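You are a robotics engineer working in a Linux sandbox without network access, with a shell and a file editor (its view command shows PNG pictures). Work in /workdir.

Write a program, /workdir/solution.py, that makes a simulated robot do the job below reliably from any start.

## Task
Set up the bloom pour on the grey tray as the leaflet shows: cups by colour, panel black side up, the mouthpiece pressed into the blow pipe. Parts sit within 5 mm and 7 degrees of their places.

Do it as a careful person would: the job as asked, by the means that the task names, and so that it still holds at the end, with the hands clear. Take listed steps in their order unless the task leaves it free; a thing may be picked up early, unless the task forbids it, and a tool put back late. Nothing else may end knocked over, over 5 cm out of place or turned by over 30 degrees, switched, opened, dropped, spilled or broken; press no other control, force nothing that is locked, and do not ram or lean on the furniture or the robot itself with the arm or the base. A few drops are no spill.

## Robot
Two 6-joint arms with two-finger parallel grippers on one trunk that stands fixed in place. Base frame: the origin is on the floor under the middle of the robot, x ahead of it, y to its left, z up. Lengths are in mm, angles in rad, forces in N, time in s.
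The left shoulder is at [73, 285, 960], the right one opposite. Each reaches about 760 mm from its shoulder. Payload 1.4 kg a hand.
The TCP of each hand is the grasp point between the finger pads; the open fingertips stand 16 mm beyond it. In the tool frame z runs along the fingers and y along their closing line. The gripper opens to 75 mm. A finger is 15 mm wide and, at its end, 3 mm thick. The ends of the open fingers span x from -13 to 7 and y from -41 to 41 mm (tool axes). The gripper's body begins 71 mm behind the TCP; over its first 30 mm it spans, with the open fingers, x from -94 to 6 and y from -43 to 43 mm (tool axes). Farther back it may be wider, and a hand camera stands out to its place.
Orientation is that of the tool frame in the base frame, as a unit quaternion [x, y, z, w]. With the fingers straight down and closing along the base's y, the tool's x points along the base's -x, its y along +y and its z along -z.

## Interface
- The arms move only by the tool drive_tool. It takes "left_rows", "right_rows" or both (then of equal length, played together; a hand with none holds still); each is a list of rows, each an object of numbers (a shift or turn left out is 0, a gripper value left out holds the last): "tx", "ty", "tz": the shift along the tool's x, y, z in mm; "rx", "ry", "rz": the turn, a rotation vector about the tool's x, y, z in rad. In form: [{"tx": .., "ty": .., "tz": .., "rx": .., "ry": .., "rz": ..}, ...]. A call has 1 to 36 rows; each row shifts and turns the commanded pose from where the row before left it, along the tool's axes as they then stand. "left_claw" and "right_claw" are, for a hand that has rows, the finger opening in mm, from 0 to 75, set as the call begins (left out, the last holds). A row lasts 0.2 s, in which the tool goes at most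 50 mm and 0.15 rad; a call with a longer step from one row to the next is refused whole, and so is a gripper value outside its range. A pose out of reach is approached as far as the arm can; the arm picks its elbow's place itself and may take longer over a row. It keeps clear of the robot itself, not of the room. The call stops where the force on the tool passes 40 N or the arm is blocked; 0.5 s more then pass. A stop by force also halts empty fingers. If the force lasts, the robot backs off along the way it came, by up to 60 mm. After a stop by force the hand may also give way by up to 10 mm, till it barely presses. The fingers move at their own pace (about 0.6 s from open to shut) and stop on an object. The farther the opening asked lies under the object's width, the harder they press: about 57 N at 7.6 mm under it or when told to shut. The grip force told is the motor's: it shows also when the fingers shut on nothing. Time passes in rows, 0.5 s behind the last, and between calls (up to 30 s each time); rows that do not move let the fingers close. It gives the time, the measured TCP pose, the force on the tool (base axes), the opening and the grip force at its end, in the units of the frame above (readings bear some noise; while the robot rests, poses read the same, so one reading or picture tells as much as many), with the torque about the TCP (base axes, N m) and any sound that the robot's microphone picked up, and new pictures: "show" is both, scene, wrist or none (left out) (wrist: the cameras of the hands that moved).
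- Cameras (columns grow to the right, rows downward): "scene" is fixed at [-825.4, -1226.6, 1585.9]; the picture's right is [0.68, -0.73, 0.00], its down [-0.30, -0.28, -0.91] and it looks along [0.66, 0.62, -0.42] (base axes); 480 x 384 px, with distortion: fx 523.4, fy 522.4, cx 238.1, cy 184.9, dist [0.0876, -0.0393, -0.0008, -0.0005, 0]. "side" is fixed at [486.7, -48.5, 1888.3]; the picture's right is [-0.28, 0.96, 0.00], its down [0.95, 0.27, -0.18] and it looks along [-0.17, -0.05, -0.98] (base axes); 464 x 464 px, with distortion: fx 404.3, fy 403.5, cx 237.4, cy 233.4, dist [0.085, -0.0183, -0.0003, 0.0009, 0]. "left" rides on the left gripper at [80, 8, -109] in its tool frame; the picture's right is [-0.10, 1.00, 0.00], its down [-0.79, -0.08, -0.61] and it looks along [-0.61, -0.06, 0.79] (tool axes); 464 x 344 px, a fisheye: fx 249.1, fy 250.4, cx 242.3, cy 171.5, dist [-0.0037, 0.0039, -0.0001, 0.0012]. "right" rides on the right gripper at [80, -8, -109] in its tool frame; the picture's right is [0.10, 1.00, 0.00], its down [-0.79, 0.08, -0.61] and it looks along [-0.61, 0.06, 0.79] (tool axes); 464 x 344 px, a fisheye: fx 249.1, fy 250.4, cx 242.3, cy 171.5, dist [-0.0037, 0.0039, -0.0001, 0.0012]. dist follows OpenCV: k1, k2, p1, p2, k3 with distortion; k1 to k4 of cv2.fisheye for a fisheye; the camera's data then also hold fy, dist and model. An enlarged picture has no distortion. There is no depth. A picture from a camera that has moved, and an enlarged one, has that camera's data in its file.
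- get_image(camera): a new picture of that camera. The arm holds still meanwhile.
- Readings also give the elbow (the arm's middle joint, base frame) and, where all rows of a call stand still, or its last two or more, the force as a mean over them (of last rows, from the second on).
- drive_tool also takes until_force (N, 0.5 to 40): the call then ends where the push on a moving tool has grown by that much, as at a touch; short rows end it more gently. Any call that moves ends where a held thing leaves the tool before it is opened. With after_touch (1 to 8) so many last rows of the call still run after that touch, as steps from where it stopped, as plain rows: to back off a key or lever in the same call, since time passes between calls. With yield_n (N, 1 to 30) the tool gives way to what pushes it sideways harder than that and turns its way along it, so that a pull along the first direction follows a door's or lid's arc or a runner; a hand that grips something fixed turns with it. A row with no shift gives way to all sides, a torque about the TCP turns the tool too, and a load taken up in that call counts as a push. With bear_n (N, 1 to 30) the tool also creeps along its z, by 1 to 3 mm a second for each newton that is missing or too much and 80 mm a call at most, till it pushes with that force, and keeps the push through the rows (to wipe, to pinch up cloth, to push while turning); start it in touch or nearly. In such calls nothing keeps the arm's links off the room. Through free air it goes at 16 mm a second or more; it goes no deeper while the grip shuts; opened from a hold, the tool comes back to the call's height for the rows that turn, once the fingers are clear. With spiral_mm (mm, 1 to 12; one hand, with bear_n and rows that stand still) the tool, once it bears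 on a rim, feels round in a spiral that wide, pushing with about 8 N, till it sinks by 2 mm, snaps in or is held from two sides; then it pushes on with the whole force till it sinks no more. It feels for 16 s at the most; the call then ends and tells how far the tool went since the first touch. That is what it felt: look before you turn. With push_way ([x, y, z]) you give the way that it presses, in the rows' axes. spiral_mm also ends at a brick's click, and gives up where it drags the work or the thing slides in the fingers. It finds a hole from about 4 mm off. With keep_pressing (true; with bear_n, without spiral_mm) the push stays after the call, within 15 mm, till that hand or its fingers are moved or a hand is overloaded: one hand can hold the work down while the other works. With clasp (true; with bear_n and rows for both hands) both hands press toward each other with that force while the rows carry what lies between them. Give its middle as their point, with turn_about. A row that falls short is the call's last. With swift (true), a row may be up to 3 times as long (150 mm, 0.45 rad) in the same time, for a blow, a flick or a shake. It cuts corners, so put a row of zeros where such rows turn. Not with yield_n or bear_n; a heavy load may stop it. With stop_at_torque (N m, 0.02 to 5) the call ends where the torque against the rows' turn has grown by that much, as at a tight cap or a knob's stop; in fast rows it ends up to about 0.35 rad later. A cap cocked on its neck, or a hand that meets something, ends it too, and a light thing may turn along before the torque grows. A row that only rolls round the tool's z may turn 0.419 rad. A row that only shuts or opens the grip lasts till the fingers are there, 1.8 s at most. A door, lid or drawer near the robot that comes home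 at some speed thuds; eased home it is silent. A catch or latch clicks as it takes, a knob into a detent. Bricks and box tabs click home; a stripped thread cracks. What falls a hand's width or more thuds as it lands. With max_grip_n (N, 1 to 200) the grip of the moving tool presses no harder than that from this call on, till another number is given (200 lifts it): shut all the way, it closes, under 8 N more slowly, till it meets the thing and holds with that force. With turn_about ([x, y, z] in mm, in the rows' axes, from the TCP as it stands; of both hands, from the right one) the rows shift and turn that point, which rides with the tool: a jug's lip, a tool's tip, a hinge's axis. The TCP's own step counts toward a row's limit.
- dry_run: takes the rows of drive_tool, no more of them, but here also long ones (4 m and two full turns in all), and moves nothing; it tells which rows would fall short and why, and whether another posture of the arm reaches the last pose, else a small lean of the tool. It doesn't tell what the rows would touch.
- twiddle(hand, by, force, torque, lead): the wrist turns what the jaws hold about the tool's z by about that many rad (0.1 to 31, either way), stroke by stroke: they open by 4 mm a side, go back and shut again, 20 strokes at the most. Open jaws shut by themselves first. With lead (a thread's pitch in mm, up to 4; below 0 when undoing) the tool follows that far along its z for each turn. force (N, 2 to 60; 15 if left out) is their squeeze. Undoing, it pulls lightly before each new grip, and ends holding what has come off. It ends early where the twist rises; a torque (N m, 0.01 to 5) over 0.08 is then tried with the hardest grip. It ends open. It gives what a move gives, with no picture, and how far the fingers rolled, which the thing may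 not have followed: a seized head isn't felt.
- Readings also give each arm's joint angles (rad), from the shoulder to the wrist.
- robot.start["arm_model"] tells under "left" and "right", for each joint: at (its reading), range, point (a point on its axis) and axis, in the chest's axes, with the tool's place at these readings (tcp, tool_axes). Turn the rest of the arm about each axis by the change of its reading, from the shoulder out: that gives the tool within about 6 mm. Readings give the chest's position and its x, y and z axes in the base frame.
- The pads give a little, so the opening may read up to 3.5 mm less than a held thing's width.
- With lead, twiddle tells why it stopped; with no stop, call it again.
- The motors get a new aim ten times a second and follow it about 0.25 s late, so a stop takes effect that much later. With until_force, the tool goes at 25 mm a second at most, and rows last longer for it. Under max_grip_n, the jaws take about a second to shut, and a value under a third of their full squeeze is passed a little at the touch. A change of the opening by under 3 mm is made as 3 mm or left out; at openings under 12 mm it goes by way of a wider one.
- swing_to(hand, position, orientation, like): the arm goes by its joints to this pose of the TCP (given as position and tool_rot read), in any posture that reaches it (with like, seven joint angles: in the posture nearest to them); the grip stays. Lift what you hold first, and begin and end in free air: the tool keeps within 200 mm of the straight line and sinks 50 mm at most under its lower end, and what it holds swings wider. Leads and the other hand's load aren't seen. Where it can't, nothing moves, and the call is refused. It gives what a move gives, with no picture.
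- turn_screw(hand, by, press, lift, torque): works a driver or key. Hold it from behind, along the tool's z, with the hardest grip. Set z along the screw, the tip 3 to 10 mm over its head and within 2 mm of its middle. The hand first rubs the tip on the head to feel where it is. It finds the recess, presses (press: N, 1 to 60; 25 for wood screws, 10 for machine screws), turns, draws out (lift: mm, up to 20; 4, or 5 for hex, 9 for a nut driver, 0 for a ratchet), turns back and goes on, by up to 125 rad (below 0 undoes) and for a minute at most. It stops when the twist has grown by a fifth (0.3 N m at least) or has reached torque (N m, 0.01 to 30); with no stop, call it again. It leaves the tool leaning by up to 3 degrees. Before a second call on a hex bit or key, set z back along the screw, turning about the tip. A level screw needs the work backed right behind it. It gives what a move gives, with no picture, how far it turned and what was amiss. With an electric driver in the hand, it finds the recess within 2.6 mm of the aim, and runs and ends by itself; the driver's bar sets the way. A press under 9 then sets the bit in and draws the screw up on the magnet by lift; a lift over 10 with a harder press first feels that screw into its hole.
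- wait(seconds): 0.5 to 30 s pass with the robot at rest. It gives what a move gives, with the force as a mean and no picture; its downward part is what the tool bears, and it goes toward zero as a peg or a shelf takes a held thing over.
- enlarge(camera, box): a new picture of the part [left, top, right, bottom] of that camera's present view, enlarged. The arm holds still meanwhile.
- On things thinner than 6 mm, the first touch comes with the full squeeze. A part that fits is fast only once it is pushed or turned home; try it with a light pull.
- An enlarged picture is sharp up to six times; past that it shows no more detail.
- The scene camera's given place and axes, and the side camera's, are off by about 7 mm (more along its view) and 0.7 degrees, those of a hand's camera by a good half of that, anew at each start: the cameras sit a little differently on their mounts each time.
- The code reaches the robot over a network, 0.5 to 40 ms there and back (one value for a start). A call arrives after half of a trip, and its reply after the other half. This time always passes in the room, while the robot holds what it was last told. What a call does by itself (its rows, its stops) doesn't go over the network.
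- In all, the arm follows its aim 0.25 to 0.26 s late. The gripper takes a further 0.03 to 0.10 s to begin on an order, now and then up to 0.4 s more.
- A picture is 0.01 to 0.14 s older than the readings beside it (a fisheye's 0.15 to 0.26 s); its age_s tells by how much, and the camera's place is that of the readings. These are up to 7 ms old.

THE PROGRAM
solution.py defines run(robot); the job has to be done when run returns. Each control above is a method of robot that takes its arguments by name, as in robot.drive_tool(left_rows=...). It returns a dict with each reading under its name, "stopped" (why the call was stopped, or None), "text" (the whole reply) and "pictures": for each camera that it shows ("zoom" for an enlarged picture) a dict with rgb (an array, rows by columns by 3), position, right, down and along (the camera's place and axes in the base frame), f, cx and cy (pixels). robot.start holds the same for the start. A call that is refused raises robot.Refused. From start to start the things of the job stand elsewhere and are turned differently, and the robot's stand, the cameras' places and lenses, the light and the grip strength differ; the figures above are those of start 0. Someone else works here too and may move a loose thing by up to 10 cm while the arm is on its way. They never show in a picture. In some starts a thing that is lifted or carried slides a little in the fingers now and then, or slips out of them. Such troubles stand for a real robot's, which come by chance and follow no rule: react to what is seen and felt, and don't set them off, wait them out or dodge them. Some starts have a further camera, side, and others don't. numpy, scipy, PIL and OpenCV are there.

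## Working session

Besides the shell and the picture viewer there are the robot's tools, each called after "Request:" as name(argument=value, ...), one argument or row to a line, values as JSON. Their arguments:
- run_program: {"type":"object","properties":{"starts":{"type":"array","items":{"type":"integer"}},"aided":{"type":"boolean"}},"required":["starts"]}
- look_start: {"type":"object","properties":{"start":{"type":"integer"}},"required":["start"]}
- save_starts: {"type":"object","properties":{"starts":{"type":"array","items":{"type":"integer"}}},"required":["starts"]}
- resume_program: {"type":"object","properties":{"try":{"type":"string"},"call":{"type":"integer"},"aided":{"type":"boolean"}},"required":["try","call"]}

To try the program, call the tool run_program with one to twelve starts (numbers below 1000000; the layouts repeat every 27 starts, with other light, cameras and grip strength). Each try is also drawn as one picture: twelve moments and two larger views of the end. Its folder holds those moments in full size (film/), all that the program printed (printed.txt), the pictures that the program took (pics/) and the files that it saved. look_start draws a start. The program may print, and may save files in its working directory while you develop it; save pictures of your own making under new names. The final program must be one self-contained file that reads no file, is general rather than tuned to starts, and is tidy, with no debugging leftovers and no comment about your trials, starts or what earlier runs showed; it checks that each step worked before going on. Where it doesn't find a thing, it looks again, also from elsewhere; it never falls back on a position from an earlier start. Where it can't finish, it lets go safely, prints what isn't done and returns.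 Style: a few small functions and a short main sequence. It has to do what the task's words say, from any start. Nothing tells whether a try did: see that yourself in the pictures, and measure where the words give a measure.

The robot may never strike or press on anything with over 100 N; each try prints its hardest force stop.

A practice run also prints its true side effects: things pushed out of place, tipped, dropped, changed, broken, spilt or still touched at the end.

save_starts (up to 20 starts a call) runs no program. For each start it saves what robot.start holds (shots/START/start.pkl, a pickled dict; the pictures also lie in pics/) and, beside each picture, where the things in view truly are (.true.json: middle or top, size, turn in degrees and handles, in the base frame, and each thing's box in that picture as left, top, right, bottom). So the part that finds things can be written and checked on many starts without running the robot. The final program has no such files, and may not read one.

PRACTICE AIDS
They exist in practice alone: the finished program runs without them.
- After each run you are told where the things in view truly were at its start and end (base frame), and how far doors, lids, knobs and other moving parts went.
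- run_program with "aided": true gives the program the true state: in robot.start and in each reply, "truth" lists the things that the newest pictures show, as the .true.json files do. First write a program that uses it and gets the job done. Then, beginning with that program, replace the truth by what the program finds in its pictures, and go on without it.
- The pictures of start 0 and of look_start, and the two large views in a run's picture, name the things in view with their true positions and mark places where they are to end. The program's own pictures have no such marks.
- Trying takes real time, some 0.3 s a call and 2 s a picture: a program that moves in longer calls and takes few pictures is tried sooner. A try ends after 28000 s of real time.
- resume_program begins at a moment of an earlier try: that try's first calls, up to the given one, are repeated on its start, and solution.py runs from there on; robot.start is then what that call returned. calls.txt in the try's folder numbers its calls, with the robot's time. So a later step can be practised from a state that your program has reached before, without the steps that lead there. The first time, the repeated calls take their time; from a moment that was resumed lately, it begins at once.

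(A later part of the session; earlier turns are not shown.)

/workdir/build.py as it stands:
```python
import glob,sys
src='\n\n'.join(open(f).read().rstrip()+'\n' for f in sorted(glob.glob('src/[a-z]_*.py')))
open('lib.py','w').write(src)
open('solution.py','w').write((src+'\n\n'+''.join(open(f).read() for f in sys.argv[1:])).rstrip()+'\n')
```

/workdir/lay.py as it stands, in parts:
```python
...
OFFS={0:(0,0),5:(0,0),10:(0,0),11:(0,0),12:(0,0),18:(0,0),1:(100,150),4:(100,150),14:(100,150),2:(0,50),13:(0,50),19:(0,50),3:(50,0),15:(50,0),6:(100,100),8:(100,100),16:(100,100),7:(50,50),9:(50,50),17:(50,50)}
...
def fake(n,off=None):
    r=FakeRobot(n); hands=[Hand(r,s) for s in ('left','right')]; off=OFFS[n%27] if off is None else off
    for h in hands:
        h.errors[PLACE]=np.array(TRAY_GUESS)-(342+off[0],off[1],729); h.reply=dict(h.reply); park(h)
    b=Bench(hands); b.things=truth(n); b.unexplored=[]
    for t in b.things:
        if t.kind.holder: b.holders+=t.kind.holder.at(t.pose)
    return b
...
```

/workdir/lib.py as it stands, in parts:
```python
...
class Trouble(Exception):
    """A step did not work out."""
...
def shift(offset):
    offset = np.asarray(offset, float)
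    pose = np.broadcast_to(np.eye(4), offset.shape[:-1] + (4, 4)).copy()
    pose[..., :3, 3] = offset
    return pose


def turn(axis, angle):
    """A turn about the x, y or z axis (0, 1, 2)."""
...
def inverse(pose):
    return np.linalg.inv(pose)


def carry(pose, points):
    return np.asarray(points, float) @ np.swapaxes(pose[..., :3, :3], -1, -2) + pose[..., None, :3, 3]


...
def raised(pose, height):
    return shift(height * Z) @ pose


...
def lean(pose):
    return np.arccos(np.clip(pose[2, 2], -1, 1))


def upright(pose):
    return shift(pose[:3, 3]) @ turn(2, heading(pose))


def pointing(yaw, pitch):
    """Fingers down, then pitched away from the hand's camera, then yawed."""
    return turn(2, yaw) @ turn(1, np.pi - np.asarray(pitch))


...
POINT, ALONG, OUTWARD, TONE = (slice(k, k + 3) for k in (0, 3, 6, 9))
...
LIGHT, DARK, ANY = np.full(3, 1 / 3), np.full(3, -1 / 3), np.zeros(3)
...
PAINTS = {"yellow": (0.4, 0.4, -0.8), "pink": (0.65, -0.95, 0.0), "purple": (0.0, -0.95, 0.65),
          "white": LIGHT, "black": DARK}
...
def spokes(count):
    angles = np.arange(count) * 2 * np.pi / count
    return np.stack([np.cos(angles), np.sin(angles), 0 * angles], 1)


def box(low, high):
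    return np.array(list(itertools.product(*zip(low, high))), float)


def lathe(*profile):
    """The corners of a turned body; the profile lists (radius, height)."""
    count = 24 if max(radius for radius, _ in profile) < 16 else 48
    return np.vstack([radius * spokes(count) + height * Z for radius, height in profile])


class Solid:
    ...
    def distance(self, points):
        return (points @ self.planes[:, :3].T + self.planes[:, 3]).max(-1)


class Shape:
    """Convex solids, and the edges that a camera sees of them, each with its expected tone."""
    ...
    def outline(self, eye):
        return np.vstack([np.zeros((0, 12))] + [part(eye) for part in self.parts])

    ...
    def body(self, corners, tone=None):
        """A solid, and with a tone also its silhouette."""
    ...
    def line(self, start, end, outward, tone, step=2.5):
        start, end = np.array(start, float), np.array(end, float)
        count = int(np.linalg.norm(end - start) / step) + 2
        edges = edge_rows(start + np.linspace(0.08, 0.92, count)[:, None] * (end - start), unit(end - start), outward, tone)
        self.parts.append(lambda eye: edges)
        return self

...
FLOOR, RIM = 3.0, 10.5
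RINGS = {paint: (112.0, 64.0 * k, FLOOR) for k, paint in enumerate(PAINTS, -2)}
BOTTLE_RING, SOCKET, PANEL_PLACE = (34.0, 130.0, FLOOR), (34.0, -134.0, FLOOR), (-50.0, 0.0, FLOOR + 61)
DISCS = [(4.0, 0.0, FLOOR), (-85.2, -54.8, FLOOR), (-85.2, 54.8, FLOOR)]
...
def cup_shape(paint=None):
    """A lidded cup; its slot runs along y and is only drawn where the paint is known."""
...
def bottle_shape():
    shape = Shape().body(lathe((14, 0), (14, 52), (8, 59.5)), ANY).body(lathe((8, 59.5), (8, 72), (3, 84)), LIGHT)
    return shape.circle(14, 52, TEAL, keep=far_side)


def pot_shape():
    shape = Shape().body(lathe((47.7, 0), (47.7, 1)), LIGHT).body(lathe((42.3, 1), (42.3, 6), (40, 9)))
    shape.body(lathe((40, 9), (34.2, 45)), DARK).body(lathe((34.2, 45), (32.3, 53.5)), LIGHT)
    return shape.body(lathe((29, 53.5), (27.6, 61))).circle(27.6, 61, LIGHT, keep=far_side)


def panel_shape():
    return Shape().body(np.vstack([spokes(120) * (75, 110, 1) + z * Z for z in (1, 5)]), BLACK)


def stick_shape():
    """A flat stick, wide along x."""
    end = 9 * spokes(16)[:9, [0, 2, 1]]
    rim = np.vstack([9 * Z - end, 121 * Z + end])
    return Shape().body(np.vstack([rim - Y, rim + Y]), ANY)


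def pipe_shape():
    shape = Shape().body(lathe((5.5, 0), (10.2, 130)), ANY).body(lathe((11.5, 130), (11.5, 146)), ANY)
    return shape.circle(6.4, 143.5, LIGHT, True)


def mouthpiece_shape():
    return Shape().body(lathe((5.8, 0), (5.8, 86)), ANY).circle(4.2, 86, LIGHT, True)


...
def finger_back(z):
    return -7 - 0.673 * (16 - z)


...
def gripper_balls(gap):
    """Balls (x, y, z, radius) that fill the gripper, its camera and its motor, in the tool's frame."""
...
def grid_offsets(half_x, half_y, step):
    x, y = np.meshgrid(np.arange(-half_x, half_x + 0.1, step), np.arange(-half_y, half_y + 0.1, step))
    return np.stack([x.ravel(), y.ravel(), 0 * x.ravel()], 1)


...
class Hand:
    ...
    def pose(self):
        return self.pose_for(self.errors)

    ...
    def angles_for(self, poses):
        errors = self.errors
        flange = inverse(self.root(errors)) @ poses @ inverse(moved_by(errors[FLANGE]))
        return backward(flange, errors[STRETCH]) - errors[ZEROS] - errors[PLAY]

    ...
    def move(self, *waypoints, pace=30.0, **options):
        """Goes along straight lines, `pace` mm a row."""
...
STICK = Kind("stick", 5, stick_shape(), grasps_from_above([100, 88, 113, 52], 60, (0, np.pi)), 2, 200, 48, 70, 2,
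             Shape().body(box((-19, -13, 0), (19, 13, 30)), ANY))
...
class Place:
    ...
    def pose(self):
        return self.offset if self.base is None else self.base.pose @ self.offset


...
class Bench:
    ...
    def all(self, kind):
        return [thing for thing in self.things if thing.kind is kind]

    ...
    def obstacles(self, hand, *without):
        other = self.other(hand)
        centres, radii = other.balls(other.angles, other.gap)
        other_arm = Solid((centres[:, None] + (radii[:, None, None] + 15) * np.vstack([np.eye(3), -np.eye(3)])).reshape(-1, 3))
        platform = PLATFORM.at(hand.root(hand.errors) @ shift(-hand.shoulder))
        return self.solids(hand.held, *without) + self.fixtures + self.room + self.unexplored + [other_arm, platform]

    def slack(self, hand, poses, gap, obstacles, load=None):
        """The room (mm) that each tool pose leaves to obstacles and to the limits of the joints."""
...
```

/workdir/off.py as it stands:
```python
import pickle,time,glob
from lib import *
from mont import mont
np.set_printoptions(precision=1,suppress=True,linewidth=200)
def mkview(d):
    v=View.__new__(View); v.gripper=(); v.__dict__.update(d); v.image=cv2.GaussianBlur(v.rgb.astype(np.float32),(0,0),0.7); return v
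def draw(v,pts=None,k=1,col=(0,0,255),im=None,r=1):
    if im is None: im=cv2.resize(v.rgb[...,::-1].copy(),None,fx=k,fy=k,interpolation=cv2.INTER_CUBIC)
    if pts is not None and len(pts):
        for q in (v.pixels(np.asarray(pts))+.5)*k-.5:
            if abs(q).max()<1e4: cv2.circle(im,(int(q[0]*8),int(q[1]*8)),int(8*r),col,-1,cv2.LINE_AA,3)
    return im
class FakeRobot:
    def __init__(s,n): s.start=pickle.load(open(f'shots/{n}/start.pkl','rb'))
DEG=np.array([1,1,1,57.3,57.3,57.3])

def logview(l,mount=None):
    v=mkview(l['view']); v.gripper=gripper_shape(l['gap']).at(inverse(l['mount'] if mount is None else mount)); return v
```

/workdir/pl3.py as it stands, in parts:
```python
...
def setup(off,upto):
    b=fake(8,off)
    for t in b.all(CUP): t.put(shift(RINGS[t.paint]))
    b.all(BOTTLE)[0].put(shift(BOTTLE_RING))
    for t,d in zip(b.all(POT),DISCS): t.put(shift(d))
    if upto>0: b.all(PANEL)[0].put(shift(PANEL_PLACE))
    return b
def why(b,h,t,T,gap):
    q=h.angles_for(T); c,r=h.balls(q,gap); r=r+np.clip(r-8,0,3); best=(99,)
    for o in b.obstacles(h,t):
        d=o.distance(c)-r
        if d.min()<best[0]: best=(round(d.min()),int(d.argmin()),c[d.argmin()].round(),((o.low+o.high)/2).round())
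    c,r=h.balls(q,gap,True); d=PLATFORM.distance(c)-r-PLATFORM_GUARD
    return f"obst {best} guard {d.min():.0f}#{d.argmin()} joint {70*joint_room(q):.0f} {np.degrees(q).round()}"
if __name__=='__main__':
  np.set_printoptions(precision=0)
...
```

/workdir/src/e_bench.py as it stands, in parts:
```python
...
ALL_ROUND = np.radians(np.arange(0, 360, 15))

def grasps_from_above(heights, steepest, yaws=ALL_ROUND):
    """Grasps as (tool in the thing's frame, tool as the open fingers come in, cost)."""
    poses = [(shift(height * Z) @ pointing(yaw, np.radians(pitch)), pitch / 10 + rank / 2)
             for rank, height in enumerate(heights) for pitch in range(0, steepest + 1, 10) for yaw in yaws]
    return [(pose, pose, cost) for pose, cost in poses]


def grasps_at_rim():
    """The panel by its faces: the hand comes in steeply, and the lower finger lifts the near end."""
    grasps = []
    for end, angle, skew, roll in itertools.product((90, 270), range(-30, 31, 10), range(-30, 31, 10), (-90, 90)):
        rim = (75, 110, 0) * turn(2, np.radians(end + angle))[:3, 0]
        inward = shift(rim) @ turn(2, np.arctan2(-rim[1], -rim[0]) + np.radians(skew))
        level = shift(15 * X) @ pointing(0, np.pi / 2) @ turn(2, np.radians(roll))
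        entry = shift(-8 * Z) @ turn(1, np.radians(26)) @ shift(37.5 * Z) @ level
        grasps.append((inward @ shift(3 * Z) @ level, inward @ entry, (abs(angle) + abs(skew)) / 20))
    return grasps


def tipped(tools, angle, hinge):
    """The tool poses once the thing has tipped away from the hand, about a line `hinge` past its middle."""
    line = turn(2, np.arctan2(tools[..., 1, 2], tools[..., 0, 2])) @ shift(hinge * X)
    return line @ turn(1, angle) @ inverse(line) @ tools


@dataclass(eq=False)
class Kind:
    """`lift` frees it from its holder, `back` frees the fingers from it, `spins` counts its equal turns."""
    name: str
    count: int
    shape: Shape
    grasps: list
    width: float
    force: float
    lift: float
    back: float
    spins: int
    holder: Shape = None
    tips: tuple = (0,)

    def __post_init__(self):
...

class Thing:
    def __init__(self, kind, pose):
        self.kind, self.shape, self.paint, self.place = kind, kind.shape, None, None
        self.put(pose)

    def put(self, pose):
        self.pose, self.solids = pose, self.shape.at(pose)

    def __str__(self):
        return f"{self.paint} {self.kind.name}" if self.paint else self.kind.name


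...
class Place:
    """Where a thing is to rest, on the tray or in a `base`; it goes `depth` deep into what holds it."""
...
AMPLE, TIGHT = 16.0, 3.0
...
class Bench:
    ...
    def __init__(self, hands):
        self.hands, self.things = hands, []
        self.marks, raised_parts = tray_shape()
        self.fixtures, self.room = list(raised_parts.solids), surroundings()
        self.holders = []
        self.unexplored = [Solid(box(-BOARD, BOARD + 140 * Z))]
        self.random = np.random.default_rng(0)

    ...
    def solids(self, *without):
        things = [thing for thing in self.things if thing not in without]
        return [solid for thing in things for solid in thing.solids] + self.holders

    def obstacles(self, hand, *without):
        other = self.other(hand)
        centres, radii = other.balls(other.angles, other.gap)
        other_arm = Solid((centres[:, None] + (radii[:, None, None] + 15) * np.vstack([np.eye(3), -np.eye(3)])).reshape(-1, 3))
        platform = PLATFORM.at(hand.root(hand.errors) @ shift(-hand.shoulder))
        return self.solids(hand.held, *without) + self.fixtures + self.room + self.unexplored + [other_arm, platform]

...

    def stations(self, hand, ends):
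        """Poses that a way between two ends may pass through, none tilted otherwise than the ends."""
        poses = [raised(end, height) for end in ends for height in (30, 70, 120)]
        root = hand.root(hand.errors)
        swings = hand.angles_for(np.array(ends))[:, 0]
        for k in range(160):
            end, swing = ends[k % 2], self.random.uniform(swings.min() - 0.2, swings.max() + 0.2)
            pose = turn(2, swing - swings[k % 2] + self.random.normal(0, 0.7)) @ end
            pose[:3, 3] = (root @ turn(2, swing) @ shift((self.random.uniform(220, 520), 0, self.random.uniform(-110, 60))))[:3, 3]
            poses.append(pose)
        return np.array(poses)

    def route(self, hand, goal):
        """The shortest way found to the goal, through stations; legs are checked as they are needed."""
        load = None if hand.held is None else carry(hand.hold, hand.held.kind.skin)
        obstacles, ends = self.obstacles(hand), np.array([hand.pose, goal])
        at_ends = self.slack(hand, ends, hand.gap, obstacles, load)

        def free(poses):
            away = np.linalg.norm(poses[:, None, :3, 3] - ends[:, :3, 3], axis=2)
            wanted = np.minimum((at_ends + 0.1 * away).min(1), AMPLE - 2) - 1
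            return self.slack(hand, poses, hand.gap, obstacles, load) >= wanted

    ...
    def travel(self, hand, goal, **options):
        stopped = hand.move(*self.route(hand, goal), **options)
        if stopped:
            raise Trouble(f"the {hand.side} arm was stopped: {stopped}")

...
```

```bash
cd /workdir && cat > pl5.py <<'E'
from pl3 import *
from scipy.spatial.distance import cdist
np.set_printoptions(precision=0)
A=gripper_balls(2); B=gripper_balls(20)
for hg,pg,sh in ((52,60,0),(58,60,0),(58,60,5),(64,60,5),(58,70,0),(58,50,5)):
  for ht in (113,118):
    T=shift(hg*Z)@pointing(0,np.radians(pg))@shift(-sh*Z)
    print(hg,pg,sh,ht,np.array([(cdist(carry(T,A[:,:3]),carry(shift(ht*Z)@pointing(np.pi,np.radians(p)),B[:,:3]))-A[:,3:]-B[:,3]).min() for p in range(0,61,10)]))
b=setup((100,150),1); h=b.hands[1]; st=b.all(STICK)
for k in (0,1,2,3):
  for hg,pg,sh in ((52,60,0),(58,60,0),(58,60,5),(52,60,5)):
    T=st[k].pose@shift(hg*Z)@pointing(0,np.radians(pg))@shift(-sh*Z); print(k,hg,pg,sh,why(b,h,st[k],T,20),'| up',why(b,h,st[k],raised(T,48),20)[:20],'| back',why(b,h,st[k],T@shift(-70*Z),20)[:20])
  b.things.remove(st[k])
E
python pl5.py
```

```text
52 60 0 113 [-13. -14. -14. -10.  -7.  -7.  -5.]
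52 60 0 118 [-13. -13. -13.  -9.  -5.  -4.  -4.]
58 60 0 113 [-17. -14. -14.  -9.  -7.  -7.  -8.]
58 60 0 118 [-13. -14. -13. -10.  -7.  -7.  -6.]
58 60 5 113 [-18. -14. -13.  -7.  -6.  -6.  -4.]
58 60 5 118 [-14. -13. -12.  -7.  -4.  -3.  -4.]
64 60 5 113 [-22. -15. -14.  -7.  -5.  -5.  -7.]
64 60 5 118 [-19. -14. -13.  -7.  -6.  -7.  -5.]
58 70 0 113 [-14. -10.  -2.  -1.  -1.   0.   0.]
58 70 0 118 [-14.  -8.  -1.   2.   3.   3.   3.]
58 50 5 113 [-29. -21. -14. -13. -13. -10. -11.]
58 50 5 118 [-29. -17. -14. -13. -13. -11.  -9.]
0 52 60 0 obst (3, 104, array([ 116., -217.,  113.]), array([ 141., -236.,   65.])) guard 150#2 joint 43 [ 32.  53.  94. -23.  28.  18.] | up obst (11, 92, array( | back obst (30, 13, array(
0 58 60 0 obst (3, 104, array([ 116., -217.,  119.]), array([ 141., -236.,   65.])) guard 149#2 joint 43 [ 32.  52.  94. -22.  28.  18.] | up obst (12, 82, array( | back obst (30, 11, array(
0 58 60 5 obst (5, 104, array([ 112., -217.,  122.]), array([ 141., -236.,   65.])) guard 151#2 joint 44 [ 33.  51.  95. -22.  28.  18.] | up obst (14, 84, array( | back obst (33, 11, array(
0 52 60 5 obst (5, 104, array([ 112., -217.,  116.]), array([ 141., -236.,   65.])) guard 146#2 joint 44 [ 33.  52.  95. -23.  28.  18.] | up obst (12, 84, array( | back obst (32, 13, array(
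1 52 60 0 obst (3, 104, array([ 116., -258.,  113.]), array([ 141., -277.,   65.])) guard 151#2 joint 47 [ 28.  50. 101. -28.  24.  15.] | up obst (11, 92, array( | back obst (34, 14, array(
1 58 60 0 obst (3, 104, array([ 116., -258.,  119.]), array([ 141., -277.,   65.])) guard 151#2 joint 47 [ 28.  49. 101. -27.  24.  15.] | up obst (12, 82, array( | back obst (34, 14, array(
1 58 60 5 obst (5, 104, array([ 112., -258.,  122.]), array([ 141., -277.,   65.])) guard 154#2 joint 48 [ 28.  48. 103. -28.  24.  15.] | up obst (14, 84, array( | back obst (39, 14, array(
1 52 60 5 obst (5, 104, array([ 112., -258.,  116.]), array([ 141., -277.,   65.])) guard 149#2 joint 48 [ 28.  49. 103. -28.  24.  15.] | up obst (12, 84, array( | back obst (39, 14, array(
2 52 60 0 obst (3, 104, array([ 116., -299.,  113.]), array([ 141., -318.,   65.])) guard 152#2 joint 51 [ 23.  48. 107. -33.  20.  12.] | up obst (11, 92, array( | back obst (34, 14, array(
2 58 60 0 obst (3, 104, array([ 116., -299.,  119.]), array([ 141., -318.,   65.])) guard 153#2 joint 51 [ 23.  47. 107. -32.  20.  12.] | up obst (12, 82, array( | back obst (34, 14, array(
2 58 60 5 obst (5, 104, array([ 112., -299.,  122.]), array([ 141., -318.,   65.])) guard 156#2 joint 51 [ 24.  46. 108. -32.  20.  12.] | up obst (14, 84, array( | back obst (39, 14, array(
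2 52 60 5 obst (5, 104, array([ 112., -299.,  116.]), array([ 141., -318.,   65.])) guard 151#2 joint 51 [ 24.  47. 108. -33.  20.  12.] | up obst (12, 84, array( | back obst (39, 14, array(
3 52 60 0 obst (3, 104, array([ 116., -340.,  113.]), array([ 141., -359.,   65.])) guard 152#2 joint 53 [ 18.  46. 112. -36.  16.   9.] | up obst (11, 92, array( | back obst (18, 130, array
3 58 60 0 obst (3, 104, array([ 116., -340.,  119.]), array([ 141., -359.,   65.])) guard 155#2 joint 53 [ 18.  45. 112. -35.  16.   9.] | up obst (12, 82, array( | back obst (18, 130, array
3 58 60 5 obst (5, 104, array([ 112., -340.,  122.]), array([ 141., -359.,   65.])) guard 157#2 joint 54 [ 18.  44. 113. -35.  16.   9.] | up obst (14, 84, array( | back obst (18, 122, array
3 52 60 5 obst (5, 104, array([ 112., -340.,  116.]), array([ 141., -359.,   65.])) guard 152#2 joint 54 [ 18.  45. 113. -36.  16.   9.] | up obst (12, 84, array( | back obst (18, 122, array
```

```bash
cd /workdir && cat > pl6.py <<'E'
from pl3 import *
from scipy.spatial.distance import cdist
np.set_printoptions(precision=0,linewidth=220)
A=gripper_balls(2); B=gripper_balls(20); PS=list(range(-60,61,10))
print('handover clearance',PS)
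for hg,pg,sh in ((52,60,5),(58,50,5),(58,40,5),(46,50,8),(46,60,8)):
  for ht in (100,113):
    T=shift(hg*Z)@pointing(0,np.radians(pg))@shift(-sh*Z)
    print(hg,pg,sh,ht,np.array([(cdist(carry(T,A[:,:3]),carry(shift(ht*Z)@pointing(np.pi*(p>=0),np.radians(p)),B[:,:3]))-A[:,3:]-B[:,3]).min() for p in PS]))
for off in ((100,150),(100,100),(100,0)):
  b=setup(off,1); h=b.hands[0]; st=b.all(STICK); b.things=[t for t in b.things if t.kind is not STICK]; ob=b.obstacles(h)
  for k in (2,3,4):
    for z in (80,110):
      for lam,yw in ((0,0),(4,4),(8,4)):
        r=[]
        for p in PS:
            best=-99
            for d in (-1,1):
                slot=shift((112,64*(k-2),53)); G=shift(z*Z)@pointing(np.radians(d*(90-yw)) if p>=0 else np.radians(d*(90+yw)),np.radians(p))
                T=np.array([slot@turn(1,-np.radians(lam))@shift(8*Z)@G,slot@turn(1,-np.radians(min(lam,3)))@shift(-48*Z)@G])
                best=max(best,b.slack(h,T,12,ob).min())
            r.append(best)
        print(off,'slot',k,'z',z,'lean',lam,'yaw',yw,np.array(r))
E
python pl6.py
```

```text
handover clearance [-60, -50, -40, -30, -20, -10, 0, 10, 20, 30, 40, 50, 60]
52 60 5 100 [ -6.  -4.  -4.  -4.  -3.  -2. -23. -16. -14.  -7.  -5.  -5.  -7.]
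52 60 5 113 [ -3.  -3.  -3.  -3.  -2.   0. -13. -13. -12.  -7.  -3.  -3.  -3.]
58 50 5 100 [ -6.  -4.  -4.  -4.  -4.  -6. -31. -30. -25. -15. -12.  -7.  -8.]
58 50 5 113 [ -8.  -7.  -8.  -8.  -6.  -6. -29. -21. -14. -13. -13. -10. -11.]
58 40 5 100 [ -8.  -7.  -7.  -7. -13. -28. -38. -31. -31. -22. -18. -14. -11.]
58 40 5 113 [-12. -11. -10. -11. -12. -19. -32. -31. -27. -15. -14. -13. -13.]
46 50 8 100 [ -8.  -8.  -7.  -5.  -4.  -4. -31. -23. -16. -13. -12.  -8.  -8.]
46 50 8 113 [ -9. -11.  -9.  -6.  -7.  -6. -28. -15. -14. -13. -13. -11.  -8.]
46 60 8 100 [ -4.  -4.  -2.  -3.  -2.  -0. -21. -13. -12.  -5.  -3.  -4.  -4.]
46 60 8 113 [  1.   0.   1.   1.   2.   3. -15. -13. -11.  -4.   0.   0.   1.]
(100, 150) slot 2 z 80 lean 0 yaw 0 [-13.  -3.  15.  15.  15.  12.   6.  -6.   5.  12.  16.  16.  -5.]
(100, 150) slot 2 z 80 lean 4 yaw 4 [-15.  -4.  14.  14.  14.  15.  15.  12.  14.  15.  15.  16.  -6.]
(100, 150) slot 2 z 80 lean 8 yaw 4 [-15.  -4.  14.  14.  14.  15.  15.  15.  14.  15.  15.  16.  -6.]
(100, 150) slot 2 z 110 lean 0 yaw 0 [ 9. 16. 16. 15. 12.  6. -9. -7. -6.  6. 11. 15. 16.]
(100, 150) slot 2 z 110 lean 4 yaw 4 [ 8. 16. 16. 16. 16. 16. 13.  7. 15. 16. 16. 16. 16.]
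(100, 150) slot 2 z 110 lean 8 yaw 4 [ 8. 16. 16. 16. 16. 16. 16. 13. 16. 16. 16. 16. 16.]
(100, 150) slot 3 z 80 lean 0 yaw 0 [-4.  2. 15. 15. 15. 14. 12.  8. 11. 14. 15. 15. 11.]
(100, 150) slot 3 z 80 lean 4 yaw 4 [-4.  2. 15. 14. 14. 15. 15. 15. 14. 15. 15. 16. 16.]
(100, 150) slot 3 z 80 lean 8 yaw 4 [-4.  2. 15. 14. 14. 15. 15. 15. 14. 15. 15. 16. 16.]
(100, 150) slot 3 z 110 lean 0 yaw 0 [ 4. 10. 12. 12. 10.  7.  1. -7.  3.  7.  9.  8.  3.]
(100, 150) slot 3 z 110 lean 4 yaw 4 [ 8. 16. 16. 16. 16. 16. 16. 15. 16. 16. 16. 16. 16.]
(100, 150) slot 3 z 110 lean 8 yaw 4 [ 8. 16. 16. 16. 16. 16. 16. 16. 16. 16. 16. 16. 16.]
(100, 150) slot 4 z 80 lean 0 yaw 0 [-20. -14.   2.   8.  11.  12.  12.  12.  11.   9.   5.  -3. -22.]
(100, 150) slot 4 z 80 lean 4 yaw 4 [ 8. 13. 15. 14. 14. 15. 15. 15. 14. 15. 15. 16. 12.]
(100, 150) slot 4 z 80 lean 8 yaw 4 [ 9. 13. 15. 14. 14. 15. 15. 15. 14. 15. 15. 16. 14.]
(100, 150) slot 4 z 110 lean 0 yaw 0 [-24. -18.  -9.  -2.   2.   3.   2.   1.   1.  -1.  -6. -19. -26.]
(100, 150) slot 4 z 110 lean 4 yaw 4 [ 4. 13. 16. 16. 16. 16. 16. 16. 16. 16. 16. 15.  6.]
(100, 150) slot 4 z 110 lean 8 yaw 4 [ 9. 16. 16. 16. 16. 16. 16. 16. 16. 16. 16. 16. 13.]
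(100, 100) slot 2 z 80 lean 0 yaw 0 [-13.  -3.  15.  15.  14.   7.  -6.  -6.  -6.   7.  14.  16.  -5.]
(100, 100) slot 2 z 80 lean 4 yaw 4 [-15.  -4.  14.  14.  13.  11.  10.  -1.  13.  15.  15.  16.  -6.]
(100, 100) slot 2 z 80 lean 8 yaw 4 [-15.  -4.  14.  14.  13.  10.  13.   6.  14.  15.  15.  16.  -6.]
(100, 100) slot 2 z 110 lean 0 yaw 0 [ 9. 16. 16. 15.  9. -4. -8. -6. -6. -6.  9. 16. 16.]
(100, 100) slot 2 z 110 lean 4 yaw 4 [ 8. 16. 16. 15. 13. 10.  5. -6.  8. 16. 16. 16. 16.]
(100, 100) slot 2 z 110 lean 8 yaw 4 [ 8. 16. 16. 15. 13. 10. 10.  0. 13. 16. 16. 16. 16.]
(100, 100) slot 3 z 80 lean 0 yaw 0 [-7.  2. 15. 15. 15. 13.  8. -6.  7. 13. 16. 16. 16.]
(100, 100) slot 3 z 80 lean 4 yaw 4 [-4.  2. 15. 14. 14. 15. 15. 14. 14. 15. 15. 16. 16.]
(100, 100) slot 3 z 80 lean 8 yaw 4 [-4.  2. 15. 14. 14. 15. 15. 15. 14. 15. 15. 16. 16.]
(100, 100) slot 3 z 110 lean 0 yaw 0 [ 9. 16. 16. 15. 12.  6. -6. -7. -6.  7. 11. 15. 16.]
(100, 100) slot 3 z 110 lean 4 yaw 4 [ 8. 16. 16. 16. 16. 16. 14.  9. 16. 16. 16. 16. 16.]
(100, 100) slot 3 z 110 lean 8 yaw 4 [ 8. 16. 16. 16. 16. 16. 16. 14. 16. 16. 16. 16. 16.]
(100, 100) slot 4 z 80 lean 0 yaw 0 [-3. 11. 14. 15. 15. 14. 12.  9. 12. 14. 14. 13.  6.]
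(100, 100) slot 4 z 80 lean 4 yaw 4 [11. 16. 15. 14. 14. 15. 15. 15. 14. 15. 15. 16. 16.]
(100, 100) slot 4 z 80 lean 8 yaw 4 [11. 16. 15. 14. 14. 15. 15. 15. 14. 15. 15. 16. 16.]
(100, 100) slot 4 z 110 lean 0 yaw 0 [-3.  5.  8.  9.  9.  6.  2. -2.  3.  6.  6.  4. -3.]
(100, 100) slot 4 z 110 lean 4 yaw 4 [15. 16. 16. 16. 16. 16. 16. 16. 16. 16. 16. 16. 16.]
(100, 100) slot 4 z 110 lean 8 yaw 4 [15. 16. 16. 16. 16. 16. 16. 16. 16. 16. 16. 16. 16.]
(100, 0) slot 2 z 80 lean 0 yaw 0 [-13.  -3.   6.   6.  -6.  -6.  -6.  -6.  -6.  -6.  -6.  13.  -5.]
(100, 0) slot 2 z 80 lean 4 yaw 4 [-8. -4. -0.  0. -0. -2. -6. -6. -6.  2. 15. 16. -6.]
(100, 0) slot 2 z 80 lean 8 yaw 4 [-8. -4. -0.  0. -1. -3. -6. -6. -6.  7. 15. 16. -6.]
(100, 0) slot 2 z 110 lean 0 yaw 0 [-1.  4.  6.  5. -6. -6. -7. -6. -6. -6. -6.  8. 16.]
(100, 0) slot 2 z 110 lean 4 yaw 4 [-9. -3. -0.  0. -1. -6. -6. -6. -6. -6. 13. 16. 16.]
(100, 0) slot 2 z 110 lean 8 yaw 4 [-9. -3. -0. -0. -1. -3. -6. -6. -6.  3. 16. 16. 16.]
(100, 0) slot 3 z 80 lean 0 yaw 0 [-4.  2. 15. 15. 10. -3. -6. -6. -6. -6. 11. 16. 16.]
(100, 0) slot 3 z 80 lean 4 yaw 4 [-4.  2. 10. 10.  8.  6.  0. -6.  5. 15. 15. 16. 16.]
(100, 0) slot 3 z 80 lean 8 yaw 4 [-4.  2. 10.  9.  8.  5.  6. -6.  9. 15. 15. 16. 16.]
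(100, 0) slot 3 z 110 lean 0 yaw 0 [ 9. 16. 16. 13.  5. -6. -8. -6. -6. -6.  5. 14. 16.]
(100, 0) slot 3 z 110 lean 4 yaw 4 [ 5.  9. 10. 10.  8.  6. -6. -6. -6. 12. 16. 16. 16.]
(100, 0) slot 3 z 110 lean 8 yaw 4 [ 6.  9. 10.  9.  8.  5.  1. -6.  5. 16. 16. 16. 16.]
(100, 0) slot 4 z 80 lean 0 yaw 0 [-3. 16. 15. 15. 15. 11.  2. -6.  0. 10. 15. 16. 16.]
(100, 0) slot 4 z 80 lean 4 yaw 4 [10. 16. 15. 14. 14. 14. 14.  8. 14. 15. 15. 16. 16.]
(100, 0) slot 4 z 80 lean 8 yaw 4 [10. 16. 15. 14. 14. 14. 15. 12. 14. 15. 15. 16. 16.]
(100, 0) slot 4 z 110 lean 0 yaw 0 [16. 16. 16. 16. 11.  4. -9. -6. -6.  3. 11. 16. 16.]
(100, 0) slot 4 z 110 lean 4 yaw 4 [16. 16. 16. 16. 16. 14. 10.  0. 12. 16. 16. 16. 16.]
(100, 0) slot 4 z 110 lean 8 yaw 4 [16. 16. 16. 16. 16. 14. 14.  9. 16. 16. 16. 16. 16.]
```

```bash
cd /workdir && python - <<'E'
s=open('src/e_bench.py').read()
a=s.index('def grasps_from_above'); b=s.index('class Thing')
s=s[:a]+'''def grasps_from_above(heights, steepest, yaws=ALL_ROUND):
    """Grasps as (tool in the thing's frame, cost); the fingers close on a level line."""
    return [(shift(height * Z) @ pointing(yaw, np.radians(pitch)), pitch / 10 + rank / 2)
            for rank, height in enumerate(heights) for pitch in range(0, steepest + 1, 10) for yaw in yaws]


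def grasps_at_rim():
    """The panel by its faces, near either end, with the rim well short of the palm."""
    grasps, rim = [], spokes(120) * (75, 110, 1)
    for end, angle, skew, roll in itertools.product((90, 270), range(-30, 51, 10), range(-40, 31, 10), (-90, 90)):
        point = (62, 96, 0) * turn(2, np.radians(end + angle))[:3, 0]
        inward = np.arctan2(-point[1], -point[0]) + np.radians(skew)
        tool = shift(point + 3 * Z) @ pointing(inward, np.pi / 2) @ turn(2, np.radians(roll))
        x, _, z = carry(inverse(tool), rim).T
        if z[(x < 7) & (x > finger_back(z))].min() > -28 and z[(x < 8) & (x > -94)].min() > -42:
            grasps.append((tool, (abs(angle) + abs(skew)) / 20))
    return grasps


def straight_postures(tools, place):
    """Postures as (tools where the fingers shut or open, tools where they come and go, cost)."""
    return [(tools, tools, 0)]


def tipped_postures(tools, place):
    """The hand comes in steeply, and its lower finger tips the panel over the far edge of what it lies on."""
    ahead = turn(2, np.arctan2(tools[:, 1, 2], tools[:, 0, 2]))
    hinge, rim = ahead @ shift((42 if place is None else 80) * X), shift(tools[:, :3, 3]) @ ahead @ shift(-20 * X)
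    return [(hinge @ turn(1, np.radians(tip)) @ inverse(hinge) @ tools,
             rim @ shift(-10 * Z) @ turn(1, np.radians(tip + steeper)) @ shift(37.5 * Z) @ inverse(rim) @ tools, tip / 4)
            for tip, steeper in ((8, 4), (12, 10), (15, 4), (15, 11), (18, 4), (18, 10), (21, 4), (21, 11))]


def slanted_postures(tools, place):
    """A slot leaves a stick a little play, which can be spent on reach."""
    slants = [] if place is None else itertools.product((-0.04, 0.04), (-0.06, 0.06))
    poses = [shift(25 * Z) @ turn(0, tilt) @ turn(2, twist) @ shift(-25 * Z) @ tools for tilt, twist in slants]
    return [(tools, tools, 0)] + [(pose, pose, 3) for pose in poses]


@dataclass(eq=False)
class Kind:
    """`lift` frees it from its holder, `back` frees the fingers from it, `spins` counts its equal turns."""
    name: str
    count: int
    shape: Shape
    grasps: list
    width: float
    force: float
    lift: float
    back: float
    spins: int
    holder: Shape = None
    postures: object = straight_postures

    def __post_init__(self):
        self.tools, self.costs = (np.array(column) for column in zip(*self.grasps))
        self.corners = np.vstack([solid.corners for solid in self.shape.solids])
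        self.skin = np.vstack([self.shape.outline(eye)[::6, POINT] for eye in 900 * (np.eye(3) + 0.1)])
        wide = self.postures is tipped_postures
        self.opening, self.release = (75 if wide else min(75, self.width + more) for more in (18, 10))


def round_holder(radius, top):
    return Shape().body(lathe((radius, 0), (radius, top)), ANY)


CUP = Kind("cup", 5, cup_shape(), grasps_from_above([44], 50), 50, 14, 35, 45, 2)
BOTTLE = Kind("bottle", 1, bottle_shape(), grasps_from_above([42], 50), 28, 14, 35, 70, 8)
POT = Kind("pot", 3, pot_shape(), grasps_from_above([61], 40), 66, 14, 35, 45, 8)
PANEL = Kind("panel", 1, panel_shape(), grasps_at_rim(), 6, 200, 35, 45, 2,
             Shape().body(box((-50, -45, -55), (50, 45, 0))), tipped_postures)
STICK = Kind("stick", 5, stick_shape(), grasps_from_above([100, 88, 110, 119], 70, (0, np.pi)), 2, 200, 45, 70, 2,
             Shape().body(box((-19, -13, 0), (19, 13, 30)), ANY), slanted_postures)
PIPE = Kind("pipe", 1, pipe_shape(), grasps_from_above([137], 60), 23, 30, 52, 45, 8, round_holder(15, 36))
MOUTHPIECE = Kind("mouthpiece", 1, mouthpiece_shape(), grasps_from_above([62], 60), 11.6, 200, 47, 55, 8,
                  round_holder(13.7, 31))


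'''+s[b:]
a=s.index('    def stations'); b=s.index('        def free(poses)')
s=s[:a]+'''    def stations(self, hand, ends):
        """Poses that a way between two ends may pass through, none tilted otherwise than the ends."""
        poses = [raised(end, height) for end in ends for height in (30, 70, 120)]
        root, swings = hand.root(hand.errors), hand.angles_for(ends)[:, 0]
        for k in range(80):
            end, swing = ends[k % 2], self.random.uniform(swings.min() - 0.2, swings.max() + 0.2)
            far = turn(2, swing - swings[k % 2] + self.random.normal(0, 0.7)) @ end
            far[:3, 3] = (root @ turn(2, swing) @ shift((self.random.uniform(220, 560), 0, self.random.uniform(-110, 60))))[:3, 3]
            near = turn(2, self.random.normal(0, 0.25)) @ end
            near[:3, 3] = 0.9 * end[:3, 3] + 0.1 * root[:3, 3] + self.random.normal((0, 0, 20), 30)
            poses += [far, near]
        return np.array(poses)

    def route(self, hand, start, goal, gap, thing=None, hold=None):
        """The shortest way found through stations, with a thing in the hand or none; legs are checked as needed."""
        load = None if thing is None else carry(hold, thing.kind.skin)
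        obstacles, ends = self.obstacles(hand, thing), np.array([start, goal])
        at_ends = self.slack(hand, ends, gap, obstacles, load)

'''+s[b:]
s=s.replace("self.slack(hand, poses, hand.gap, obstacles, load)","self.slack(hand, poses, gap, obstacles, load)").replace("[:40]","[:50]")
s=s.replace("hand.move(*self.route(hand, goal), **options)","hand.move(*self.route(hand, hand.pose, goal, hand.gap, hand.held, hand.hold), **options)")
s=s.replace("self.solids(hand.held, *without)","self.solids(*without)")
s=s.replace('''        self.holders = []
''','''        self.holders, self.stick_holders = [], []
''')
open('src/e_bench.py','w').write(s)
E
cat > src/g_plan.py <<'E'
# ---------------------------------------------------------------- choosing hands and grasps

HOVER = 16.0
EASY, SECOND_LEG = 22.0, 6.0


@dataclass
class Stances:
    """For each grasp of a kind, relative to the resting thing: where the fingers shut or open, and where they pass."""
    costs: np.ndarray
    tools: np.ndarray
    entries: np.ndarray


def stances(bench, hand, thing, rest, place, spins, gap, height):
    """The best posture at a thing resting there, for each grasp; the cost is infinite where room lacks."""
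    kind = thing.kind
    variants = [(spin @ tools, spin @ entries, cost) for spin in turn(2, np.arange(spins) * 2 * np.pi / spins)
                for tools, entries, cost in kind.postures(kind.tools, place)]
    tools, entries, extra = (np.array(column) for column in zip(*variants))
    obstacles, slack = bench.obstacles(hand, thing), np.full(tools.shape[:2], AMPLE)
    passing = [rest @ entries @ shift(-share * kind.back * Z) for share in (1, 0.5, 0)]
    for poses in [rest @ tools, raised(rest @ tools, height), raised(rest @ tools, height / 2), *passing]:
        left = slack >= TIGHT
        slack[left] = np.minimum(slack[left], bench.slack(hand, poses[left], gap, obstacles))
    costs = np.where(slack >= TIGHT, 60 / (np.abs(slack) + 2), np.inf) + extra[:, None]
    costs += 0.5 * np.abs(hand.angles_for(rest @ tools)[..., 5])
    best = costs.argmin(0), np.arange(len(kind.tools))
    return Stances(costs[best], tools[best], entries[best])


def taking(bench, thing, place=None):
    """Both hands' stances for taking the thing from where it is, or from a place."""
    rest, kind = thing.pose if place is None else place.pose, thing.kind
    return {hand: stances(bench, hand, thing, rest, place or thing.place, 1, kind.opening, kind.lift) for hand in bench.hands}


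def leaving(bench, thing, place):
    kind = thing.kind
    return {hand: stances(bench, hand, thing, place.pose, place, kind.spins, kind.release, place.depth + HOVER)
            for hand in bench.hands}


class Leg:
    """One hand takes a thing from a resting pose and brings it to a place, by the best grasp not ruled out."""

    def __init__(self, thing, rest, place, starts, ends):
        self.thing, self.rest, self.place, self.starts, self.ends = thing, rest, place, starts, ends
        self.costs = np.array([starts[hand].costs + ends[hand].costs + thing.kind.costs for hand in starts])
        self.select()

    def select(self):
        side, grasp = self.choice = np.unravel_index(self.costs.argmin(), self.costs.shape)
        self.cost, self.hand, self.grasp = self.costs.min(), list(self.starts)[side], self.thing.kind.tools[grasp]
        start, end = self.starts[self.hand], self.ends[self.hand]
        self.take, self.come, self.leave, self.go = (poses[grasp] for poses in (start.tools, start.entries, end.tools, end.entries))

    def has_route(self, bench):
        kind = self.thing.kind
        lifted, above = raised(self.rest @ self.take, kind.lift), raised(self.place.pose @ self.leave, self.place.depth + HOVER)
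        try:
            bench.route(self.hand, lifted, above, kind.width, self.thing, inverse(self.grasp))
            return True
        except Trouble:
            self.costs[self.choice] = np.inf
            self.select()
            return False


def total(legs):
    return sum(leg.cost + SECOND_LEG for leg in legs) - SECOND_LEG


def stops(bench, thing, place):
    """Places where the thing may be put down on its way, to be taken anew."""
    if thing.kind is STICK:
        taken = [stick.pose[:3, 3] for stick in bench.all(STICK)]
        return [Place(pose, 30, 0.4) for pose in bench.stick_holders if np.linalg.norm(taken - pose[:3, 3], axis=1).min() > 15]
    if thing.kind is PANEL:
        return [Place(place.pose @ shift((x, 0, 0)) @ turn(2, yaw)) for x in (0, 30) for yaw in (-0.3, 0.0, 0.4)]
    spots = grid_offsets(140, 375, 25)
    spots[:, 2] = np.where((np.abs(spots[:, :2]) < (150, 165)).all(1), FLOOR, 0)
    room = np.min([solid.distance(spots + 6 * Z) for solid in bench.solids(thing) + bench.fixtures], 0)
    spots = bench.random.permutation(spots[room > np.abs(thing.kind.corners[:, :2]).max() + 8])
    return [] if thing.kind.holder else [Place(shift(spot) @ turn(2, bench.random.uniform(0, np.pi))) for spot in spots[:24]]


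def choose(bench, pairs):
    """The easiest way, as one or two legs, to bring one of the things to its place."""
    starts = {thing: taking(bench, thing) for thing in dict(pairs)}
    ends = {pair: leaving(bench, *pair) for pair in pairs}
    ways = [[Leg(thing, thing.pose, place, starts[thing], ends[thing, place])] for thing, place in pairs]
    detours = ([Leg(thing, thing.pose, stop, starts[thing], leaving(bench, thing, stop)),
                Leg(thing, stop.pose, place, taking(bench, thing, stop), ends[thing, place])]
               for thing, place in pairs for stop in stops(bench, thing, place))
    for _ in range(30):
        if min(map(total, ways)) > EASY:
            ways.extend(detours)
        way = min(ways, key=total)
        if np.isinf(total(way)):
            break
        if all(leg.has_route(bench) for leg in way):
            return way
    raise Trouble(f"no way to bring the {pairs[0][0]} to its place")
E
cat > pl.py <<'E'
from lay import *
import sys
def desc(p):
    T=p.rest@p.take; pitch=np.degrees(np.arccos(-T[2,2])); y=T[:3,1] if p.thing.kind is not PANEL else np.cross(Z,T[:3,2])
    E=p.place.pose@p.leave; g=p.choice[1]
    return f"{p.hand.side[0]}{p.thing.paint[:2] if p.thing.paint else ''}[{p.starts[p.hand].costs[g]:.0f}+{p.ends[p.hand].costs[g]:.0f} y{np.degrees(np.arctan2(-y[0],y[1])):.0f} p{pitch:.0f}"+(f"/{np.degrees(np.arccos(-E[2,2])):.0f}" if p.thing.kind is PANEL else f" h{p.grasp[2,3]:.0f}{'s' if lean(p.leave@inverse(p.grasp))>.01 else ''}" if p.thing.kind is STICK else '')+"]"
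def sim(b,p):
    h,t=p.hand,p.thing; k=t.kind; s=''
    try: b.route(h,h.pose,t.pose@p.come@shift(-k.back*Z),k.opening)
    except Trouble: s+='!ROUTE1'
    t.put(upright(p.place.pose@p.leave@inverse(p.grasp)) if k is not PANEL else p.place.pose); t.place=p.place
    try: b.route(h,p.place.pose@p.go@shift(-k.back*Z),h.pose,k.release)
    except Trouble: s+='!ROUTE3'
    return s
def job(n,off=None,only=None):
    b=fake(n,off); t0=time.time(); print(n,off or OFFS[n]); b.stick_holders=[t.pose for t in b.all(STICK)]
    def steps():
        yield CUP,[Place(shift(RINGS[p]),15,paint=p) for p in PAINTS]
        yield BOTTLE,[Place(shift(BOTTLE_RING),17)]
        yield POT,[Place(shift(d),10) for d in DISCS]
        yield PANEL,[Place(shift(PANEL_PLACE))]
        yield STICK,[Place(shift(RINGS[p])@shift(2*Z)@turn(2,np.pi/2),48) for p in PAINTS]
        yield PIPE,[Place(shift(SOCKET),40)]
        yield MOUTHPIECE,[Place(shift(SOCKET)@shift(128*Z),18)]
    for kind,places in steps():
        s=[]; todo=list(places)
        if only and kind.name not in only:
            for p in places:
                t=[t for t in b.all(kind) if t.place is None and t.paint==p.paint][0]; t.put(p.pose); t.place=p
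            continue
        while todo:
            free=[t for t in b.all(kind) if t.place is None]
            try:
                if kind is STICK:
                    ways=[]
                    for p in todo:
                        try: ways.append(choose(b,[(t,p) for t in free]))
                        except Trouble: pass
                    if not ways: raise Trouble
                    way=max(ways,key=total)
                else: way=choose(b,[(t,p) for t in free for p in todo if t.paint==p.paint])
            except Trouble: s.append(f'NONE{[places.index(p) for p in todo]}'); break
            todo.remove(way[-1].place)
            s.append((f'{way[0].thing.pose[1,3]:.0f}>{places.index(way[-1].place)}:' if len(places)>1 and kind is not CUP else '')+'>'.join(desc(p)+sim(b,p) for i,p in enumerate(way)))
        print('  ',kind.name,' '.join(s))
    print('  t',round(time.time()-t0))
if __name__=='__main__':
    for a in sys.argv[2:]:
        a=[int(x) for x in a.split(',')]; job(a[0],tuple(a[1:]) or None,None if sys.argv[1]=='all' else sys.argv[1])
E
python build.py && (python pl.py pot,panel,stick 0 4 6 > /tmp/a & python pl.py pot,panel,stick 3 2 7 8,100,0 8,0,150 >/tmp/b; wait; cat /tmp/a /tmp/b)
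```

```text
0 (0, 0)
   pot 236>0:l[3+3 y-11 p0] 362>1:l[4+3 y-15 p0] -300>2:r[5+3 y85 p0]
   panel r[14+14 y108 p69/69]
   stick -318>4:r[3+4 y-0 p50 h119] -359>3:r[6+4 y-0 p30 h100] -277>2:r[4+4 y-0 p20 h119] -236>0:r[4+4 y-0 p10 h119] -195>1:r[3+4 y-0 p10 h100]
  t 22
4 (100, 150)
   pot 237>1:l[4+3 y95 p0] 362>0:l[3+3 y30 p30] -300>2:r[4+3 y-20 p30]
   panel r[8+8 y76 p78/78]
   stick -195>3:l[5+7 y-0 p50 h110s] -318>4:r[4+4 y-0 p40 h119]>l[12+9 y-3 p40 h88s] -277>2:r[3+9 y-0 p70 h119s] -236>0:r[3+7 y-0 p50 h100s] -359>1:r[9+8 y-0 p60 h119s]
  t 15
6 (100, 100)
   pot 237>0:l[4+3 y-70 p0] -279>1:r[4+4 y124 p0] 377>2:l[4+3 y73 p40]
   panel r[9+6 y76 p78/82]
   stick -195>4:l[8+12 y-0 p60 h88s] -318>3:r[3+9 y-0 p70 h119s] -236>1:r[3+7 y-0 p60 h119s] -277>2:r[3+8 y-0 p60 h119s] -359>0:r[6+5 y-0 p50 h100]
  t 12
3 (50, 0)
   pot 237>1:l[3+3 y-10 p0] 362>2:l[4+3 y-15 p0] -300>0:r[5+3 y85 p0]
   panel r[9+7 y76 p78/78]
   stick -318>4:r[5+4 y-0 p60 h100] -277>3:r[3+4 y-0 p50 h119] -236>2:r[4+4 y-0 p40 h119] -195>1:r[3+4 y-0 p20 h88] -359>0:r[3+4 y-0 p10 h100]
  t 18
2 (0, 50)
   pot 237>2:l[3+3 y5 p0] 362>1:l[4+3 y-15 p0] -300>0:r[5+3 y85 p0]
   panel r[17+15 y98 p69/69]
   stick -318>4:r[5+4 y-0 p60 h100] -359>3:r[5+4 y-0 p40 h100] -277>2:r[4+4 y-0 p30 h119] -236>1:r[4+4 y-0 p20 h119] -195>0:r[4+4 y-0 p10 h100]
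  t 23
7 (50, 50)
   pot 237>1:l[3+3 y5 p0] 362>2:l[4+3 y-15 p0] -300>0:r[3+3 y10 p20]
   panel r[9+7 y76 p78/78]
   stick -195>4:l[5+4 y-0 p60 h100] -318>3:r[5+4 y-0 p60 h100] -277>2:r[4+4 y-0 p50 h119] -236>1:r[3+5 y-0 p30 h100] -359>0:r[4+4 y-0 p20 h100]
  t 17
8 (100, 0)
   pot 237>2:l[4+3 y-85 p0] -300>1:r[5+3 y85 p0] 362>0:l[4+3 y-0 p10]
   panel r[9+6 y76 p78/82]
   stick -318>4:r[3+6 y-0 p70 h119] -277>2:r[3+7 y-0 p50 h119s] -236>3:r[3+6 y-0 p60 h119] -195>1:r[3+4 y-0 p50 h100] -359>0:r[5+5 y-0 p40 h88]
  t 13
8 (0, 150)
   pot 237>1:l[3+3 y5 p0] 362>2:l[4+3 y-15 p0] -300>0:r[3+3 y10 p20]
   panel r[12+11 y90 p75/75]
   stick -195>4:l[4+4 y-0 p30 h119] -318>2:r[4+4 y-0 p50 h119] -236>3:l[4+4 y-0 p40 h119] -277>1:r[4+4 y-0 p40 h100] -359>0:r[4+4 y-0 p20 h100]
  t 22
```

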